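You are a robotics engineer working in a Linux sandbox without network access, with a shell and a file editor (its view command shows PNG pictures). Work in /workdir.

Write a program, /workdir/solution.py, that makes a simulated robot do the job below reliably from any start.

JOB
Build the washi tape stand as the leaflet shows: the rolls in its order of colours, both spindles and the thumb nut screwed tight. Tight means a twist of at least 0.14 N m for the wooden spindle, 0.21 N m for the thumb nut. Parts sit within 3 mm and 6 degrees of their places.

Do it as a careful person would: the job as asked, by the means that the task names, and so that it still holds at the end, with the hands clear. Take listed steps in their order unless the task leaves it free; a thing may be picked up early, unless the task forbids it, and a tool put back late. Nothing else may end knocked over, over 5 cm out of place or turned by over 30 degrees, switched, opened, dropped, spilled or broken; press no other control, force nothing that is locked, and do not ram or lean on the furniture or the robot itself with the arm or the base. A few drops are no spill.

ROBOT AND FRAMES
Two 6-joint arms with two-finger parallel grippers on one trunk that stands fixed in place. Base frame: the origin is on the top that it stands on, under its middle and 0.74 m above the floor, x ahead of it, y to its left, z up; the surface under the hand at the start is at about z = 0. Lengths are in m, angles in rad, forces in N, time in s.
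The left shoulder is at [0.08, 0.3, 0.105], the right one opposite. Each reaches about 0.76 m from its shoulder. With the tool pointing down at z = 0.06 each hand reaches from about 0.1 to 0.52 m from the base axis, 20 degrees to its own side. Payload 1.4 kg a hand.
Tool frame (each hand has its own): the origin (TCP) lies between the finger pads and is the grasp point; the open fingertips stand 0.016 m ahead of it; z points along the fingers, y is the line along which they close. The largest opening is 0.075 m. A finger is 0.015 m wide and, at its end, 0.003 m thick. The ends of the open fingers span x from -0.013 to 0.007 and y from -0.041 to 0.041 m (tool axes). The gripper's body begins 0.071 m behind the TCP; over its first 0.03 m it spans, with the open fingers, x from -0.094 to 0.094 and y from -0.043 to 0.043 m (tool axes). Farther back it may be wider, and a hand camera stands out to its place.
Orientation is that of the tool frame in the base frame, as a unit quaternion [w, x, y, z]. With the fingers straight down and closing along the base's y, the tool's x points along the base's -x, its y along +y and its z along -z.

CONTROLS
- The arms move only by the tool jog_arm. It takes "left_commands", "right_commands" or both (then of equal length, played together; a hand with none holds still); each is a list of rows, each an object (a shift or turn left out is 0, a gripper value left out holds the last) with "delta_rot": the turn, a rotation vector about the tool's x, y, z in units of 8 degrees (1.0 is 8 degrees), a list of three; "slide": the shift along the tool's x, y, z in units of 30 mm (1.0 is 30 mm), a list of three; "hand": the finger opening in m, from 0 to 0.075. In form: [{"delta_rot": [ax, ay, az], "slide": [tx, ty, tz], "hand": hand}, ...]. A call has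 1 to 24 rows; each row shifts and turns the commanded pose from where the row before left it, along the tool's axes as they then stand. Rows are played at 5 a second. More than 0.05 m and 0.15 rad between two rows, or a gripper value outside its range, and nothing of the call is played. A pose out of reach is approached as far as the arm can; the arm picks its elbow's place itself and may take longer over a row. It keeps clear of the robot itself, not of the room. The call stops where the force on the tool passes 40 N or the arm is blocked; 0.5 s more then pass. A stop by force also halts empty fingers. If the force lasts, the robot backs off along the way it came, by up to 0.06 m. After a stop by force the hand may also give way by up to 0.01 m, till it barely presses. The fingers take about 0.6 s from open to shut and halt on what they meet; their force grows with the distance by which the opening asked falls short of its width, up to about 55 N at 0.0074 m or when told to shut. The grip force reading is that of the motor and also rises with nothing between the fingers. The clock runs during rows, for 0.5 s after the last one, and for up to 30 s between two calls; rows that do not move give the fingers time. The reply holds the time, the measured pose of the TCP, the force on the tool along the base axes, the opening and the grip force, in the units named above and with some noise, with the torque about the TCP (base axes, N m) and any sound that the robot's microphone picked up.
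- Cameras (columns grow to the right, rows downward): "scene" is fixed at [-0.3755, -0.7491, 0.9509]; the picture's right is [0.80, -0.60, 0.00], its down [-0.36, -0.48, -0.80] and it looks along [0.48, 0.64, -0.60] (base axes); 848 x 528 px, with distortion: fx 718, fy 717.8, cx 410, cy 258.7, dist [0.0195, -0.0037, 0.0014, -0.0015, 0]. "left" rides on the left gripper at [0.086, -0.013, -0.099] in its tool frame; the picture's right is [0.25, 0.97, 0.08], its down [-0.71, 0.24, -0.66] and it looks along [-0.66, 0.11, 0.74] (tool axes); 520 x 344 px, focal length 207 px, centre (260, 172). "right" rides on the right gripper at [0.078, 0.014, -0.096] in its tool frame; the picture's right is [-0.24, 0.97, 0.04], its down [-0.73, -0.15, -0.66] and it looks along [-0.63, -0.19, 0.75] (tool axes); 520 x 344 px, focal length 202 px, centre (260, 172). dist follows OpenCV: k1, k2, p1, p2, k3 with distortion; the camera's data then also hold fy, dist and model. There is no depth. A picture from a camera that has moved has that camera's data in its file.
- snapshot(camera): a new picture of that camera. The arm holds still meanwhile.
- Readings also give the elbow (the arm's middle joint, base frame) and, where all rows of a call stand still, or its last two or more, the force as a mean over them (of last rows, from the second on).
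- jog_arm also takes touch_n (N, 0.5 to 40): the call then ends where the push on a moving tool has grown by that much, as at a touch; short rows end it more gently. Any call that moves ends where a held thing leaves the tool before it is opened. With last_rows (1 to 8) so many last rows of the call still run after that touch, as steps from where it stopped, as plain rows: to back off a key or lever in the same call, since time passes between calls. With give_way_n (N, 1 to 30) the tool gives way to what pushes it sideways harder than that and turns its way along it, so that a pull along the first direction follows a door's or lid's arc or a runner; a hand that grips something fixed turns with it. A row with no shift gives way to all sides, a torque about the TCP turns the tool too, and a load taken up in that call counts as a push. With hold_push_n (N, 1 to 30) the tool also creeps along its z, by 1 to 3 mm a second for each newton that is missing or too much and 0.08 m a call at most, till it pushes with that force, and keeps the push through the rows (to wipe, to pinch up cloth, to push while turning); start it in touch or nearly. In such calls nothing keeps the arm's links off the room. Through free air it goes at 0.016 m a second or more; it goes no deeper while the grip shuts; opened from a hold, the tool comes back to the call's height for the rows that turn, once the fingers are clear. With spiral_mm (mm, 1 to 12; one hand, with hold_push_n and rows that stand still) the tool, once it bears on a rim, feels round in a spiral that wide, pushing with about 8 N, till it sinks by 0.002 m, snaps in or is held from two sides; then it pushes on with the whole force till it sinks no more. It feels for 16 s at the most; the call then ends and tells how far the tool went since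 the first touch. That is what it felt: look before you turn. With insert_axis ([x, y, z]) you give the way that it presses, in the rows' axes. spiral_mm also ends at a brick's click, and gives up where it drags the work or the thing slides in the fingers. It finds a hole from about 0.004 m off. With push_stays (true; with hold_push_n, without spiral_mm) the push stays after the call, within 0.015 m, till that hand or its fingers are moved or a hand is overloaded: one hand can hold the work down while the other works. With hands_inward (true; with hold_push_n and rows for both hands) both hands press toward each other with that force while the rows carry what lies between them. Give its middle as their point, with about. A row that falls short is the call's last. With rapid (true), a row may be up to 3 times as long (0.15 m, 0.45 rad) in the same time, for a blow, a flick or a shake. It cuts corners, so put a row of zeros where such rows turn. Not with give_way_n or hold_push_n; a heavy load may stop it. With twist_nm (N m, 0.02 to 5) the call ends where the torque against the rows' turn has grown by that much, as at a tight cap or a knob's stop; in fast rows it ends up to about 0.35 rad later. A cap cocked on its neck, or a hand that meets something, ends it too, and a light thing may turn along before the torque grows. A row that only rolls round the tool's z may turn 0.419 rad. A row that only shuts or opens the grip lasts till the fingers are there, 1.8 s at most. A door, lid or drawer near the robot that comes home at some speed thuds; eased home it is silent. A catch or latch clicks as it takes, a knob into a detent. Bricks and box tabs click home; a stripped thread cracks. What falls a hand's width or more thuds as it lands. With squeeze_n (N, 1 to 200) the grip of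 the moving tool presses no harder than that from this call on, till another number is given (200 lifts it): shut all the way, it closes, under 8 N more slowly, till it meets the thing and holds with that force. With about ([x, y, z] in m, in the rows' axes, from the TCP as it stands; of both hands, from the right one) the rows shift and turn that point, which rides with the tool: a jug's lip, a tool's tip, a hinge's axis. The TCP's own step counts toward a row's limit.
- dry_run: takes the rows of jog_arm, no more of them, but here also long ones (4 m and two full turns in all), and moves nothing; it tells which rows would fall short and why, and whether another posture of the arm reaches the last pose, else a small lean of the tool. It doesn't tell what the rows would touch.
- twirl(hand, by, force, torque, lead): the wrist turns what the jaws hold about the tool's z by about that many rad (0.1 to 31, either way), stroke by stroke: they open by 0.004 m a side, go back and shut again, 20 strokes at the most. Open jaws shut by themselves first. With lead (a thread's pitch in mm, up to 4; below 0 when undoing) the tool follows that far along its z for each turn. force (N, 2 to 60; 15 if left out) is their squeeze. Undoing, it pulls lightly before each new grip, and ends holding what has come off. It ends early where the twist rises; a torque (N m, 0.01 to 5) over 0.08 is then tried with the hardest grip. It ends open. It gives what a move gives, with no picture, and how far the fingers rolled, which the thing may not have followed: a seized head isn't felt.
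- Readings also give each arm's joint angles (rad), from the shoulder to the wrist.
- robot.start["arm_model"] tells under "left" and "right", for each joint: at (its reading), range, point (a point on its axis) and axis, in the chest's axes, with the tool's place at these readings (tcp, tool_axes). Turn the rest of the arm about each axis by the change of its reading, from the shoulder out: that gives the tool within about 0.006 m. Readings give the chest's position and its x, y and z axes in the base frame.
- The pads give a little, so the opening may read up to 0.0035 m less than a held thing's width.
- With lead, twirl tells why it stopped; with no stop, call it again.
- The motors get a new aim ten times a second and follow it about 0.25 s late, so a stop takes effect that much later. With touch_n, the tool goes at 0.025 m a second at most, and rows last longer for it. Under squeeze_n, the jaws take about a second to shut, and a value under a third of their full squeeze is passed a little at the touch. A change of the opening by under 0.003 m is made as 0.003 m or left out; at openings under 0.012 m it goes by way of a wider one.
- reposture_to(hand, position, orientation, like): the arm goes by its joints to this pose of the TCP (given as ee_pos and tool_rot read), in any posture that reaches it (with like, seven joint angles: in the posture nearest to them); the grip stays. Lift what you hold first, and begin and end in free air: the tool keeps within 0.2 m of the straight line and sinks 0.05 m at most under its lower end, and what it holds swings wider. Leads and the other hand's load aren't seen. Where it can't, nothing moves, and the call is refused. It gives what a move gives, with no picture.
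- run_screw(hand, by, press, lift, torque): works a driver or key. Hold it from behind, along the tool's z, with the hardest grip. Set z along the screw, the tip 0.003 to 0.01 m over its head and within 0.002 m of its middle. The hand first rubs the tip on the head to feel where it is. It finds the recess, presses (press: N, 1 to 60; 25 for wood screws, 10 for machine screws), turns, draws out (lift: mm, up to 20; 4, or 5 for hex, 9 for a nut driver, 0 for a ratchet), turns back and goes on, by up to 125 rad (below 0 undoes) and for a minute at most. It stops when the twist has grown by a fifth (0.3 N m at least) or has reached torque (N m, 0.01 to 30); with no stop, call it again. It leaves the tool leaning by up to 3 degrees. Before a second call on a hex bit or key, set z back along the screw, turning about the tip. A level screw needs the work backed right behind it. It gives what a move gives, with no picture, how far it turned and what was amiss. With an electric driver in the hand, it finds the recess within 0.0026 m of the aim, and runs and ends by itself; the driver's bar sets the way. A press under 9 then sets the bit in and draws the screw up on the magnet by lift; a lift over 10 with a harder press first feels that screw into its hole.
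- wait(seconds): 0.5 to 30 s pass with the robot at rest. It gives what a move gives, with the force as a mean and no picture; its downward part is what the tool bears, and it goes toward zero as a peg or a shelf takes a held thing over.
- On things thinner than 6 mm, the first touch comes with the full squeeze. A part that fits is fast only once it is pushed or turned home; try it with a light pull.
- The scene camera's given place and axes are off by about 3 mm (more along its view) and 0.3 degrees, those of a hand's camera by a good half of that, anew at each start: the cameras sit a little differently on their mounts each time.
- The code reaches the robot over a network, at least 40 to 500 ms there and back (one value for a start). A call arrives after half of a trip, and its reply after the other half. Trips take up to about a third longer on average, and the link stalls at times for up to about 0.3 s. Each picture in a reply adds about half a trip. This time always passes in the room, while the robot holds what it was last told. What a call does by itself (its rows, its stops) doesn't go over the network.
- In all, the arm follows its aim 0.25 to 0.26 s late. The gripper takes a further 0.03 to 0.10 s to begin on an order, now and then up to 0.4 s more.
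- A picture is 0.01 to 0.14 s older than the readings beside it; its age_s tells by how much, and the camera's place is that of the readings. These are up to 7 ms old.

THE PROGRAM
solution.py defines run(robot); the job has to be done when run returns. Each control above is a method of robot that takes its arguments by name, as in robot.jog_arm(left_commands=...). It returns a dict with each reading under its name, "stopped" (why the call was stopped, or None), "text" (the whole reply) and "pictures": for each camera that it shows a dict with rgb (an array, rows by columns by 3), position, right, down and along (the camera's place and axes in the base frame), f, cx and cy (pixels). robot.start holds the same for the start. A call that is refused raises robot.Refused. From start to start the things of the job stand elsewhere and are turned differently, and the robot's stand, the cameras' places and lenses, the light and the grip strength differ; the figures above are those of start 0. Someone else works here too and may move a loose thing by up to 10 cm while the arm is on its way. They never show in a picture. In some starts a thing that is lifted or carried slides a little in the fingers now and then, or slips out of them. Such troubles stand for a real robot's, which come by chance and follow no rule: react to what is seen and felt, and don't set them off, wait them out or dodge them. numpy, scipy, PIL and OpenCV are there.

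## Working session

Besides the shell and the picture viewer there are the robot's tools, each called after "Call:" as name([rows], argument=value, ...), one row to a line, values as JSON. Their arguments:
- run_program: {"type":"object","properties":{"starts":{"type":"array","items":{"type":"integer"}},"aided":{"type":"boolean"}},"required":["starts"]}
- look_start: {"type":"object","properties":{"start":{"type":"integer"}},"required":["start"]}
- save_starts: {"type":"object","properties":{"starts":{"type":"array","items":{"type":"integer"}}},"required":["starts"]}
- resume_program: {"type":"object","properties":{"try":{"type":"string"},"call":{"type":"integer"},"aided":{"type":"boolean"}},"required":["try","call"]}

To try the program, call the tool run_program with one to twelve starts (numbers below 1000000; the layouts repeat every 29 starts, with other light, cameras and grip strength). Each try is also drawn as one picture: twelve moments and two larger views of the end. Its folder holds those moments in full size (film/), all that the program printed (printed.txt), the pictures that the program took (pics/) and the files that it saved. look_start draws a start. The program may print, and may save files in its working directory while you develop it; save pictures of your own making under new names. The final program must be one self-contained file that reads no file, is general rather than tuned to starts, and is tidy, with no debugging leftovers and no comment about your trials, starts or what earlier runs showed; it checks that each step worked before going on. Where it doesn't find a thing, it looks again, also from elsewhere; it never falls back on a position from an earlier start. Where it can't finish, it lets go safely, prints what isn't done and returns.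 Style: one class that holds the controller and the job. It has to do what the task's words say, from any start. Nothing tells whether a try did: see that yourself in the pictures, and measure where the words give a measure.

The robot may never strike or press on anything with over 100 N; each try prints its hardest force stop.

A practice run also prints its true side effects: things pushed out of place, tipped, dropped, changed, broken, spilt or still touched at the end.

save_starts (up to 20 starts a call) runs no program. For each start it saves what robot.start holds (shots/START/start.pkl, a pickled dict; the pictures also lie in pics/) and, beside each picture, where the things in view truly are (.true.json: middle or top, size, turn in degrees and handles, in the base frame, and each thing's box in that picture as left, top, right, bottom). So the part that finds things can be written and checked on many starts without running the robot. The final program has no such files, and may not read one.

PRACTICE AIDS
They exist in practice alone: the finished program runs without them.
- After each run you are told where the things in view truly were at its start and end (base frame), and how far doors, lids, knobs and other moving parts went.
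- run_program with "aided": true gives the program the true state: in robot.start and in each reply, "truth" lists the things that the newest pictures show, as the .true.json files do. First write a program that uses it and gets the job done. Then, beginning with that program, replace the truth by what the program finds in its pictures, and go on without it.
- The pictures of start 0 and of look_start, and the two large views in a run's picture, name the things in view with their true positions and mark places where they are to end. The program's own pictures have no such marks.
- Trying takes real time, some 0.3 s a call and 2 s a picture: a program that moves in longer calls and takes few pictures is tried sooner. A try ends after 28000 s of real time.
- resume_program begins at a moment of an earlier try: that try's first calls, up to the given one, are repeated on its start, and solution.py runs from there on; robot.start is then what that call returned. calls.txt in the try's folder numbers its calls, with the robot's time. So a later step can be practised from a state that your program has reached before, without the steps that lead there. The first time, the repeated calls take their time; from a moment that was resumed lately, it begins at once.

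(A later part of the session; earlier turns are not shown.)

View /workdir/tmp/m1.jpg

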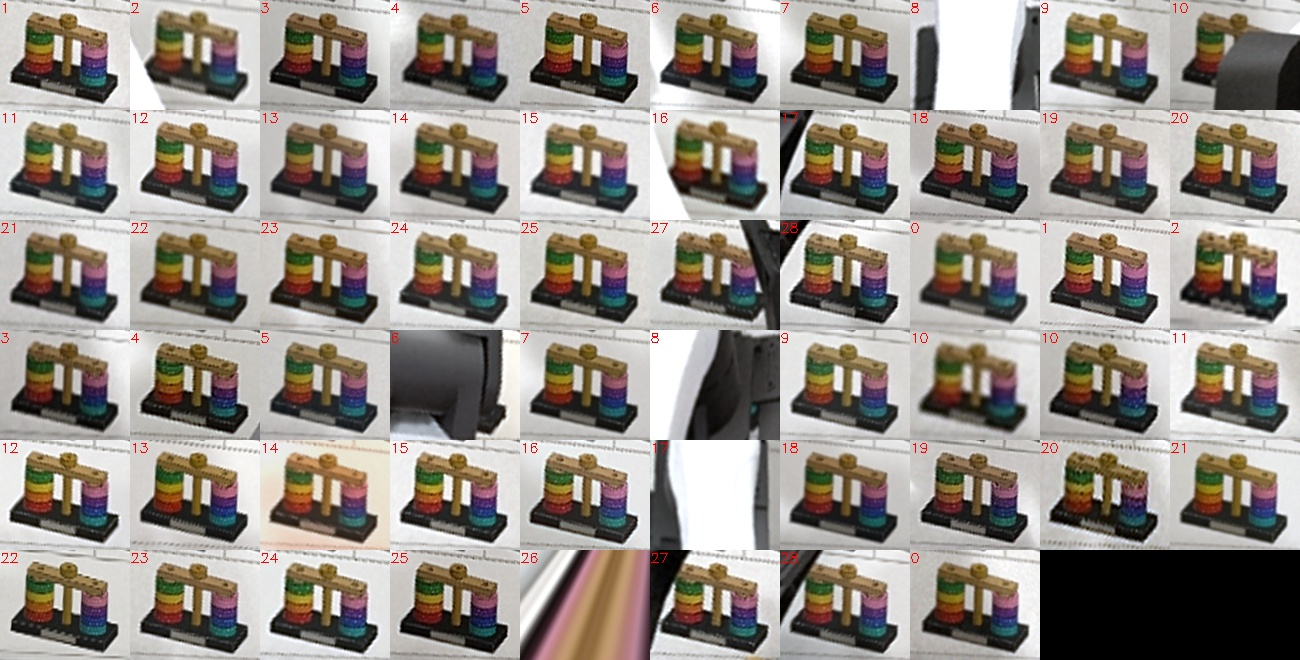

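Call:
run_program(starts=[571,572,573,574,575,576,577,578])

```text
start 571: the program ran to its end; ended at 1156 s after 628 calls; force stops 0; side effects: none; picture: runs/053_start571/film.png
truly, at the start (base frame, m): iron stand base middle [0.267, 0.048, 0.043], turned 173.0 degrees; brass tube middle [0.219, -0.024, 0.024], turned -109.0 degrees; red dotty washi roll middle [0.34, 0.34, -0.001], turned -167.0 degrees; orange dotty washi roll middle [0.414, 0.277, -0.001], turned 120.0 degrees; yellow dotty washi roll middle [0.244, -0.104, -0.001], turned 64.0 degrees; green dotty washi roll middle [0.433, 0.116, -0.001], turned -112.0 degrees; teal dotty washi roll middle [0.107, -0.042, -0.001], turned 113.0 degrees; blue dotty washi roll middle [0.407, 0.002, -0.001], turned -53.0 degrees; purple dotty washi roll middle [0.364, -0.131, -0.001], turned -117.0 degrees; pink dotty washi roll middle [0.333, -0.206, -0.001], turned 146.0 degrees; keeper bar middle [0.212, 0.287, -0.003], turned -41.0 degrees; wooden spindle middle [0.179, 0.193, 0.006], turned 164.0 degrees; wooden spindle middle [0.333, 0.16, 0.006], turned -94.0 degrees; thumb nut middle [0.371, -0.058, -0.001], turned -102.0 degrees; brass press cap middle [0.397, -0.324, -0.002], turned 144.0 degrees; brass press cap middle [0.408, -0.256, -0.002], turned 90.0 degrees
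truly, at the end (base frame, m): iron stand base middle [0.267, 0.049, 0.043], turned 172.0 degrees; green dotty washi roll middle [0.314, 0.043, 0.062], turned -44.0 degrees; teal dotty washi roll middle [0.22, 0.054, 0.017], turned -33.0 degrees; blue dotty washi roll middle [0.219, 0.056, 0.032], turned -1.0 degrees; purple dotty washi roll middle [0.22, 0.055, 0.047], turned -76.0 degrees; pink dotty washi roll middle [0.219, 0.056, 0.062], turned -151.0 degrees; keeper bar middle [0.267, 0.049, 0.079], turned 172.0 degrees; wooden spindle middle [0.315, 0.042, 0.047], turned 161.0 degrees; wooden spindle middle [0.22, 0.055, 0.047], turned 84.0 degrees; thumb nut middle [0.267, 0.049, 0.091], turned 3.0 degrees; plaque back middle [0.289, -0.455, 0.02], turned -91.0 degrees; pink disc charm middle [0.154, -0.337, -0.004], turned -41.0 degrees; red heart charm middle [0.243, -0.271, -0.004], turned -147.0 degrees; yellow star charm middle [0.158, -0.267, -0.004], turned -107.0 degrees; starry backing board middle [0.38, -0.462, 0.007], turned -81.0 degrees; brass press cap middle [0.337, -0.326, -0.002], turned 81.0 degrees
The stand is built.

start 572: the program ran to its end; ended at 1321 s after 747 calls; force stops 0; side effects: none; picture: runs/053_start572/film.png
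truly, at the start (base frame, m): iron stand base middle [0.22, 0.041, 0.041], turned 2.0 degrees; brass tube middle [0.339, -0.041, 0.022], turned -123.0 degrees; red dotty washi roll middle [0.183, 0.251, -0.002], turned -29.0 degrees; orange dotty washi roll middle [0.258, 0.34, -0.002], turned 86.0 degrees; yellow dotty washi roll middle [0.133, 0.198, -0.002], turned 64.0 degrees; green dotty washi roll middle [0.235, 0.215, -0.002], turned 58.0 degrees; teal dotty washi roll middle [0.478, -0.015, -0.002], turned -2.0 degrees; blue dotty washi roll middle [0.407, -0.01, -0.002], turned 97.0 degrees; purple dotty washi roll middle [0.476, -0.288, -0.002], turned -173.0 degrees; pink dotty washi roll middle [0.315, -0.203, -0.002], turned -139.0 degrees; keeper bar middle [0.345, 0.231, -0.005], turned -40.0 degrees; wooden spindle middle [0.411, -0.089, 0.004], turned -163.0 degrees; wooden spindle middle [0.413, 0.079, 0.004], turned -17.0 degrees; thumb nut middle [0.404, -0.137, -0.003], turned 80.0 degrees; brass press cap middle [0.398, -0.246, -0.003], turned 79.0 degrees; brass press cap middle [0.392, -0.379, -0.003], turned 125.0 degrees
truly, at the end (base frame, m): iron stand base middle [0.22, 0.042, 0.041], turned 2.0 degrees; brass tube middle [0.221, 0.042, 0.04], turned -66.0 degrees; red dotty washi roll middle [0.172, 0.04, 0.016], turned 176.0 degrees; orange dotty washi roll middle [0.172, 0.041, 0.031], turned -35.0 degrees; yellow dotty washi roll middle [0.171, 0.041, 0.046], turned -47.0 degrees; green dotty washi roll middle [0.171, 0.04, 0.061], turned 67.0 degrees; teal dotty washi roll middle [0.268, 0.044, 0.016], turned 163.0 degrees; blue dotty washi roll middle [0.267, 0.043, 0.031], turned 95.0 degrees; purple dotty washi roll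 middle [0.268, 0.044, 0.046], turned -156.0 degrees; pink dotty washi roll middle [0.269, 0.044, 0.061], turned -114.0 degrees; keeper bar middle [0.22, 0.042, 0.078], turned 1.0 degrees; wooden spindle middle [0.172, 0.041, 0.045], turned -99.0 degrees; wooden spindle middle [0.268, 0.043, 0.045], turned -122.0 degrees; thumb nut middle [0.22, 0.042, 0.09], turned 149.0 degrees; pink disc charm middle [0.253, -0.465, -0.005], turned -143.0 degrees; yellow star charm middle [0.188, -0.36, -0.005], turned -46.0 degrees
The stand is built.

start 573: the program ran to its end; ended at 1357 s after 915 calls; force stops 0; side effects: none; picture: runs/053_start573/film.png
truly, at the start (base frame, m): iron stand base middle [0.435, 0.019, 0.042], turned 177.0 degrees; red dotty washi roll middle [0.339, 0.284, -0.001], turned 145.0 degrees; orange dotty washi roll middle [0.42, 0.29, -0.001], turned -26.0 degrees; yellow dotty washi roll middle [0.457, 0.189, -0.001], turned -13.0 degrees; green dotty washi roll middle [0.247, 0.318, -0.001], turned -4.0 degrees; teal dotty washi roll middle [0.572, -0.128, -0.001], turned 167.0 degrees; blue dotty washi roll middle [0.242, -0.094, -0.001], turned -80.0 degrees; purple dotty washi roll middle [0.25, 0.196, -0.001], turned 22.0 degrees; pink dotty washi roll middle [0.379, -0.074, -0.001], turned -31.0 degrees; keeper bar middle [0.195, 0.253, -0.004], turned -1.0 degrees; wooden spindle middle [0.255, 0.068, 0.005], turned 47.0 degrees; wooden spindle middle [0.485, -0.069, 0.005], turned 1.0 degrees; thumb nut middle [0.344, 0.123, -0.002], turned 168.0 degrees; brass press cap middle [0.372, -0.311, -0.002], turned 147.0 degrees; brass press cap middle [0.442, -0.288, -0.002], turned 92.0 degrees; brass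 press cap middle [0.362, -0.21, -0.002], turned 71.0 degrees
truly, at the end (base frame, m): iron stand base middle [0.436, 0.021, 0.042], turned 176.0 degrees; brass tube middle [0.435, 0.021, 0.042], turned -86.0 degrees; red dotty washi roll middle [0.483, 0.019, 0.017], turned 168.0 degrees; orange dotty washi roll middle [0.484, 0.018, 0.032], turned -25.0 degrees; yellow dotty washi roll middle [0.483, 0.018, 0.047], turned 55.0 degrees; green dotty washi roll middle [0.484, 0.018, 0.062], turned -101.0 degrees; teal dotty washi roll middle [0.388, 0.025, 0.017], turned 129.0 degrees; blue dotty washi roll middle [0.388, 0.024, 0.032], turned -31.0 degrees; purple dotty washi roll middle [0.388, 0.025, 0.047], turned 77.0 degrees; pink dotty washi roll middle [0.389, 0.024, 0.062], turned 11.0 degrees; keeper bar middle [0.435, 0.02, 0.079], turned -4.0 degrees; wooden spindle middle [0.388, 0.024, 0.046], turned -168.0 degrees; thumb nut middle [0.436, 0.021, 0.091], turned 153.0 degrees; plaque back middle [0.359, -0.44, 0.019], turned -87.0 degrees; thick spacer frame middle [0.301, -0.648, 0.01], turned -87.0 degrees; brass press cap middle [0.372, -0.311, -0.002], turned 147.0 degrees
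The stand is built.

start 574: the program ran to its end; ended at 1203 s after 635 calls; force stops 0; side effects: none; picture: runs/053_start574/film.png
truly, at the start (base frame, m): iron stand base middle [0.294, 0.046, 0.043], turned 171.0 degrees; brass tube middle [0.191, 0.1, 0.024], turned -113.0 degrees; red dotty washi roll middle [0.429, 0.145, -0.001], turned -14.0 degrees; orange dotty washi roll middle [0.306, -0.051, -0.001], turned -116.0 degrees; yellow dotty washi roll middle [0.418, -0.163, -0.001], turned 139.0 degrees; green dotty washi roll middle [0.227, 0.181, -0.001], turned 8.0 degrees; teal dotty washi roll middle [0.356, 0.159, -0.001], turned -35.0 degrees; blue dotty washi roll middle [0.217, -0.038, -0.001], turned 70.0 degrees; purple dotty washi roll middle [0.091, 0.144, -0.001], turned 172.0 degrees; pink dotty washi roll middle [0.053, -0.139, -0.001], turned -101.0 degrees; keeper bar middle [0.41, 0.27, -0.003], turned -35.0 degrees; wooden spindle middle [0.324, 0.246, 0.006], turned 58.0 degrees; wooden spindle middle [0.224, -0.101, 0.006], turned 177.0 degrees; thumb nut middle [0.325, -0.101, -0.001], turned 103.0 degrees; brass press cap middle [0.348, -0.262, -0.002], turned 90.0 degrees; brass press cap middle [0.283, -0.302, -0.002], turned 65.0 degrees
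truly, at the end (base frame, m): iron stand base middle [0.294, 0.046, 0.043], turned 170.0 degrees; brass tube middle [0.294, 0.046, 0.042], turned -88.0 degrees; red dotty washi roll middle [0.342, 0.037, 0.017], turned 45.0 degrees; orange dotty washi roll middle [0.34, 0.038, 0.032], turned -116.0 degrees; yellow dotty washi roll middle [0.341, 0.038, 0.047], turned -148.0 degrees; green dotty washi roll middle [0.34, 0.038, 0.062], turned 34.0 degrees; teal dotty washi roll middle [0.246, 0.056, 0.017], turned -155.0 degrees; blue dotty washi roll middle [0.247, 0.056, 0.032], turned 117.0 degrees; purple dotty washi roll middle [0.246, 0.055, 0.047], turned -166.0 degrees; pink dotty washi roll middle [0.246, 0.055, 0.062], turned -41.0 degrees; keeper bar middle [0.294, 0.047, 0.079], turned -11.0 degrees; wooden spindle middle [0.247, 0.055, 0.047], turned -159.0 degrees; wooden spindle middle [0.341, 0.038, 0.047], turned 96.0 degrees; thumb nut middle [0.294, 0.046, 0.091], turned -153.0 degrees; plaque back middle [0.265, -0.45, 0.02], turned -92.0 degrees; pink disc charm middle [0.178, -0.401, -0.004], turned -43.0 degrees
The stand is built.

start 575: the program ran to its end; ended at 1069 s after 661 calls; force stops 0; side effects: none; picture: runs/053_start575/film.png
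truly, at the start (base frame, m): iron stand base middle [0.314, 0.346, 0.046], turned -68.0 degrees; brass tube middle [0.229, 0.274, 0.027], turned -112.0 degrees; red dotty washi roll middle [0.283, 0.605, 0.003], turned 143.0 degrees; orange dotty washi roll middle [0.196, 0.449, 0.003], turned 178.0 degrees; yellow dotty washi roll middle [0.248, 0.128, 0.003], turned 169.0 degrees; green dotty washi roll middle [0.452, 0.119, 0.003], turned -118.0 degrees; teal dotty washi roll middle [0.034, 0.485, 0.003], turned 8.0 degrees; blue dotty washi roll middle [0.349, 0.223, 0.003], turned -65.0 degrees; purple dotty washi roll middle [0.349, 0.478, 0.003], turned 170.0 degrees; pink dotty washi roll middle [0.431, 0.557, 0.003], turned -69.0 degrees; keeper bar middle [0.076, 0.592, 0.0], turned -179.0 degrees; wooden spindle middle [0.337, 0.586, 0.009], turned 81.0 degrees; wooden spindle middle [0.456, 0.267, 0.009], turned -135.0 degrees; thumb nut middle [0.126, 0.245, 0.002], turned -80.0 degrees; clear pane middle [0.366, -0.351, 0.011], turned -85.0 degrees; teal front frame middle [0.456, -0.344, 0.011], turned -85.0 degrees
truly, at the end (base frame, m): iron stand base middle [0.313, 0.346, 0.046], turned -68.0 degrees; brass tube middle [0.314, 0.347, 0.045], turned -126.0 degrees; red dotty washi roll middle [0.294, 0.39, 0.021], turned 139.0 degrees; orange dotty washi roll middle [0.294, 0.39, 0.036], turned 176.0 degrees; yellow dotty washi roll middle [0.295, 0.391, 0.051], turned -111.0 degrees; green dotty washi roll middle [0.295, 0.391, 0.066], turned -51.0 degrees; teal dotty washi roll middle [0.332, 0.303, 0.021], turned -81.0 degrees; blue dotty washi roll middle [0.332, 0.301, 0.036], turned -1.0 degrees; purple dotty washi roll middle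 [0.332, 0.303, 0.051], turned 139.0 degrees; pink dotty washi roll middle [0.331, 0.303, 0.066], turned -112.0 degrees; keeper bar middle [0.314, 0.346, 0.083], turned 112.0 degrees; wooden spindle middle [0.332, 0.302, 0.05], turned -5.0 degrees; wooden spindle middle [0.295, 0.391, 0.05], turned 38.0 degrees; thumb nut middle [0.313, 0.346, 0.095], turned 100.0 degrees; thick spacer frame middle [0.277, -0.359, 0.014], turned -85.0 degrees; clear pane middle [0.366, -0.351, 0.011], turned -85.0 degrees
The stand is built.

start 576: the program ran to its end; ended at 1032 s after 670 calls; force stops 0; side effects: none; picture: runs/053_start576/film.png
truly, at the start (base frame, m): iron stand base middle [0.316, 0.116, 0.041], turned -14.0 degrees; brass tube middle [0.342, 0.011, 0.023], turned -97.0 degrees; red dotty washi roll middle [0.518, -0.165, -0.002], turned -46.0 degrees; orange dotty washi roll middle [0.439, 0.023, -0.002], turned 144.0 degrees; yellow dotty washi roll middle [0.357, -0.116, -0.002], turned -62.0 degrees; green dotty washi roll middle [0.205, -0.126, -0.002], turned -29.0 degrees; teal dotty washi roll middle [0.463, -0.082, -0.002], turned 30.0 degrees; blue dotty washi roll middle [0.263, 0.313, -0.002], turned 171.0 degrees; purple dotty washi roll middle [0.322, 0.203, -0.002], turned -149.0 degrees; pink dotty washi roll middle [0.413, 0.283, -0.002], turned -28.0 degrees; keeper bar middle [0.388, 0.391, -0.004], turned -105.0 degrees; wooden spindle middle [0.455, 0.163, 0.005], turned -163.0 degrees; wooden spindle middle [0.467, 0.093, 0.005], turned 102.0 degrees; thumb nut middle [0.184, 0.093, -0.002], turned 95.0 degrees; brass press cap middle [0.401, -0.27, -0.003], turned 112.0 degrees; brass press cap middle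 [0.442, -0.237, -0.003], turned 91.0 degrees
truly, at the end (base frame, m): iron stand base middle [0.316, 0.116, 0.041], turned -15.0 degrees; brass tube middle [0.316, 0.116, 0.041], turned -65.0 degrees; red dotty washi roll middle [0.27, 0.129, 0.016], turned 8.0 degrees; orange dotty washi roll middle [0.269, 0.129, 0.031], turned -123.0 degrees; yellow dotty washi roll middle [0.271, 0.128, 0.046], turned -159.0 degrees; green dotty washi roll middle [0.27, 0.129, 0.061], turned 19.0 degrees; teal dotty washi roll middle [0.363, 0.103, 0.016], turned 19.0 degrees; blue dotty washi roll middle [0.363, 0.105, 0.031], turned 67.0 degrees; purple dotty washi roll middle [0.363, 0.105, 0.046], turned -153.0 degrees; pink dotty washi roll middle [0.363, 0.105, 0.061], turned -106.0 degrees; keeper bar middle [0.317, 0.116, 0.078], turned 165.0 degrees; wooden spindle middle [0.363, 0.104, 0.045], turned 7.0 degrees; wooden spindle middle [0.27, 0.128, 0.045], turned 153.0 degrees; thumb nut middle [0.316, 0.116, 0.09], turned -139.0 degrees; plaque back middle [0.358, -0.438, 0.018], turned -86.0 degrees; brass press cap middle [0.302, -0.32, -0.003], turned 88.0 degrees
The stand is built.

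start 577: the program ran to its end; ended at 918 s after 586 calls; force stops 0; side effects: none; picture: runs/053_start577/film.png
truly, at the start (base frame, m): iron stand base middle [0.307, 0.067, 0.043], turned -87.0 degrees; brass tube middle [0.164, 0.048, 0.024], turned -128.0 degrees; red dotty washi roll middle [0.316, -0.064, -0.001], turned 13.0 degrees; orange dotty washi roll middle [0.223, 0.081, -0.001], turned 128.0 degrees; yellow dotty washi roll middle [0.385, 0.016, -0.001], turned -57.0 degrees; green dotty washi roll middle [0.267, -0.107, -0.001], turned 4.0 degrees; teal dotty washi roll middle [0.132, 0.08, -0.001], turned -131.0 degrees; blue dotty washi roll middle [0.363, 0.201, -0.001], turned -168.0 degrees; purple dotty washi roll middle [0.172, 0.312, -0.001], turned -84.0 degrees; pink dotty washi roll middle [0.384, 0.111, -0.001], turned 155.0 degrees; keeper bar middle [0.432, 0.284, -0.003], turned -65.0 degrees; wooden spindle middle [0.453, 0.147, 0.006], turned 94.0 degrees; wooden spindle middle [0.417, -0.143, 0.006], turned -165.0 degrees; thumb nut middle [0.144, -0.012, -0.001], turned -176.0 degrees; brass press cap middle [0.363, -0.286, -0.002], turned 91.0 degrees; brass press cap middle [0.328, -0.308, -0.002], turned 49.0 degrees
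truly, at the end (base frame, m): iron stand base middle [0.307, 0.068, 0.043], turned -87.0 degrees; brass tube middle [0.306, 0.068, 0.042], turned -151.0 degrees; red dotty washi roll middle [0.305, 0.115, 0.017], turned -174.0 degrees; orange dotty washi roll middle [0.304, 0.115, 0.032], turned 145.0 degrees; yellow dotty washi roll middle [0.303, 0.115, 0.047], turned -154.0 degrees; green dotty washi roll middle [0.304, 0.115, 0.062], turned -10.0 degrees; teal dotty washi roll middle [0.308, 0.02, 0.017], turned -79.0 degrees; blue dotty washi roll middle [0.309, 0.02, 0.032], turned -14.0 degrees; purple dotty washi roll middle [0.309, 0.02, 0.047], turned 69.0 degrees; pink dotty washi roll middle [0.31, 0.02, 0.062], turned 146.0 degrees; keeper bar middle [0.306, 0.068, 0.079], turned -87.0 degrees; wooden spindle middle [0.309, 0.02, 0.047], turned 122.0 degrees; wooden spindle middle [0.304, 0.116, 0.047], turned -89.0 degrees; thumb nut middle [0.307, 0.068, 0.091], turned -46.0 degrees; plaque back middle [0.331, -0.476, 0.02], turned -87.0 degrees; brass press cap middle [0.295, -0.354, -0.002], turned 69.0 degrees
The stand is built.

start 578: the program ran to its end; ended at 978 s after 651 calls; force stops 0; side effects: none; picture: runs/053_start578/film.png
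truly, at the start (base frame, m): iron stand base middle [0.301, 0.318, 0.049], turned -70.0 degrees; brass tube middle [0.249, 0.223, 0.031], turned -101.0 degrees; red dotty washi roll middle [0.191, 0.567, 0.006], turned 140.0 degrees; orange dotty washi roll middle [0.166, 0.139, 0.006], turned 133.0 degrees; yellow dotty washi roll middle [0.441, 0.411, 0.006], turned 128.0 degrees; green dotty washi roll middle [0.467, 0.143, 0.006], turned 166.0 degrees; teal dotty washi roll middle [0.15, 0.048, 0.006], turned -1.0 degrees; blue dotty washi roll middle [0.358, 0.202, 0.006], turned -85.0 degrees; purple dotty washi roll middle [0.18, 0.249, 0.006], turned 48.0 degrees; pink dotty washi roll middle [0.208, 0.486, 0.006], turned -50.0 degrees; keeper bar middle [0.343, 0.558, 0.003], turned 111.0 degrees; wooden spindle middle [0.449, 0.531, 0.012], turned 53.0 degrees; wooden spindle middle [0.472, 0.269, 0.012], turned -22.0 degrees; thumb nut middle [0.373, 0.032, 0.005], turned -31.0 degrees; starry backing board middle [0.433, -0.243, 0.014], turned -88.0 degrees; plaque back middle [0.323, -0.247, 0.026], turned -88.0 degrees
truly, at the end (base frame, m): iron stand base middle [0.3, 0.318, 0.049], turned -70.0 degrees; brass tube middle [0.301, 0.318, 0.048], turned -57.0 degrees; red dotty washi roll middle [0.284, 0.362, 0.024], turned -159.0 degrees; orange dotty washi roll middle [0.283, 0.362, 0.039], turned -134.0 degrees; yellow dotty washi roll middle [0.283, 0.363, 0.054], turned -169.0 degrees; green dotty washi roll middle [0.284, 0.362, 0.069], turned -11.0 degrees; teal dotty washi roll middle [0.317, 0.273, 0.024], turned 48.0 degrees; blue dotty washi roll middle [0.316, 0.273, 0.039], turned -7.0 degrees; purple dotty washi roll middle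 [0.316, 0.272, 0.054], turned 4.0 degrees; pink dotty washi roll middle [0.317, 0.273, 0.069], turned -118.0 degrees; keeper bar middle [0.3, 0.318, 0.086], turned -70.0 degrees; wooden spindle middle [0.316, 0.272, 0.053], turned 40.0 degrees; wooden spindle middle [0.284, 0.363, 0.053], turned -43.0 degrees; thumb nut middle [0.3, 0.318, 0.098], turned 122.0 degrees; thick spacer frame middle [0.261, -0.455, 0.017], turned -88.0 degrees; clear pane middle [0.351, -0.451, 0.014], turned -88.0 degrees
The stand is built.
```

```bash
cd /workdir && ls runs/053_start571/film; ls runs/053_start571/pics | tail -4; python3 - <<'EOF'
import cv2,glob,numpy as np
ims=[]
for d in sorted(glob.glob('runs/053*')):
    f=sorted(glob.glob(d+'/pics/*.png')+glob.glob(d+'/pics/*.jpg'))[-1];im=cv2.imread(f);cv2.putText(im,d[-3:],(5,20),0,.7,(0,0,255),2);ims.append(cv2.resize(im,(390,258),interpolation=cv2.INTER_AREA))
cv2.imwrite('tmp/m1.jpg',np.vstack([np.hstack(ims[:4]),np.hstack(ims[4:])]))
EOF
head -5 runs/053_start573/calls.txt; awk '{printf "%s", ($0~/snapshot/)?"s":($0~/dry/)?"d":"."} NR%100==0{print ""}' runs/053_start573/calls.txt; echo;  awk '{printf "%s", ($0~/snapshot/)?"s":($0~/dry/)?"d":"."} NR%100==0{print ""}' runs/053_start572/calls.txt
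```

```text
00_0s.png
01_33s.png
02_88s.png
03_143s.png
04_201s.png
05_288s.png
06_361s.png
07_500s.png
08_691s.png
09_897s.png
10_998s.png
11_1156s.png
670_right.json
670_right.png
679_right.json
679_right.png
1 3.0 s jog_arm
2 5.3 s jog_arm
3 5.4 s snapshot
4 12.6 s jog_arm
5 12.8 s snapshot
..s.s.s.s.s..s.s.s.s.s.s.s.s..s.s........s......s.s......s.....s.s.....s.s................s.s.......
.......s.s..............s.s.............s.s..........s.s..............s.s.......s.s...........s.s...
..........s......s....s....s....s....s....s......s....s....s.....s.....s....s....s....s....s....s...
..s....s....s....s....s....s.....s.....s....s....s.....s....s.......s.s.s........s.....s.s.....s.s..
..............s.....s....s.....s....s.....s......s....s.....s....s....s....s......s.....s.....s.s.s.
....s.s..........s..s.s.s........s.....s.s........s.s............s..s..s..s........s.s....sss..s..s.
s........s.s.........s..s.s.s.....s.s....s..s.s.s........s.s.....s..s.s.s.....s.s........s..s.s.s...
.....s.s.......s..s.s..s........s.s.....s..s.s.s.......s.....s.s........s.s..........s..s.s.s......s
.s............s....s.....s.....s......s....s....s....s....s....s....s.....s....s....s....s....s....s
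....s........s.
..s.s.s.s.s..s.s.s.s.s.s.s.s.s.s.....s.......s.s........s.s............s....s....s....s....s....s...
.s....s....s....s....s....s....s....s....s....s....s.......s..s.s............s.s.s.s..s.s........s..
...s.s.......s......s.s.......s.s.............s....s....s....s....s....s....s....s....s.....s.....s.
....s....s........s.s.s......s.s......s..s.s.s........s.s........s..s....s....s......s.s..........s.
.s..s.s......s.s....s..s..s.s........s.s.....s..s..s.s......s.s......s..s..s.s........s.s...........
ss..s..s.s........s.s........sss..s..s.s........s.s....s..s..s.s.....s.s................s..s..s.s...
.......s.s.s.s..s...s.s........s......s..s.....s......s.s........s.s...............s....s....s....s.
...s....s....s.....s.......s....s............s.
```

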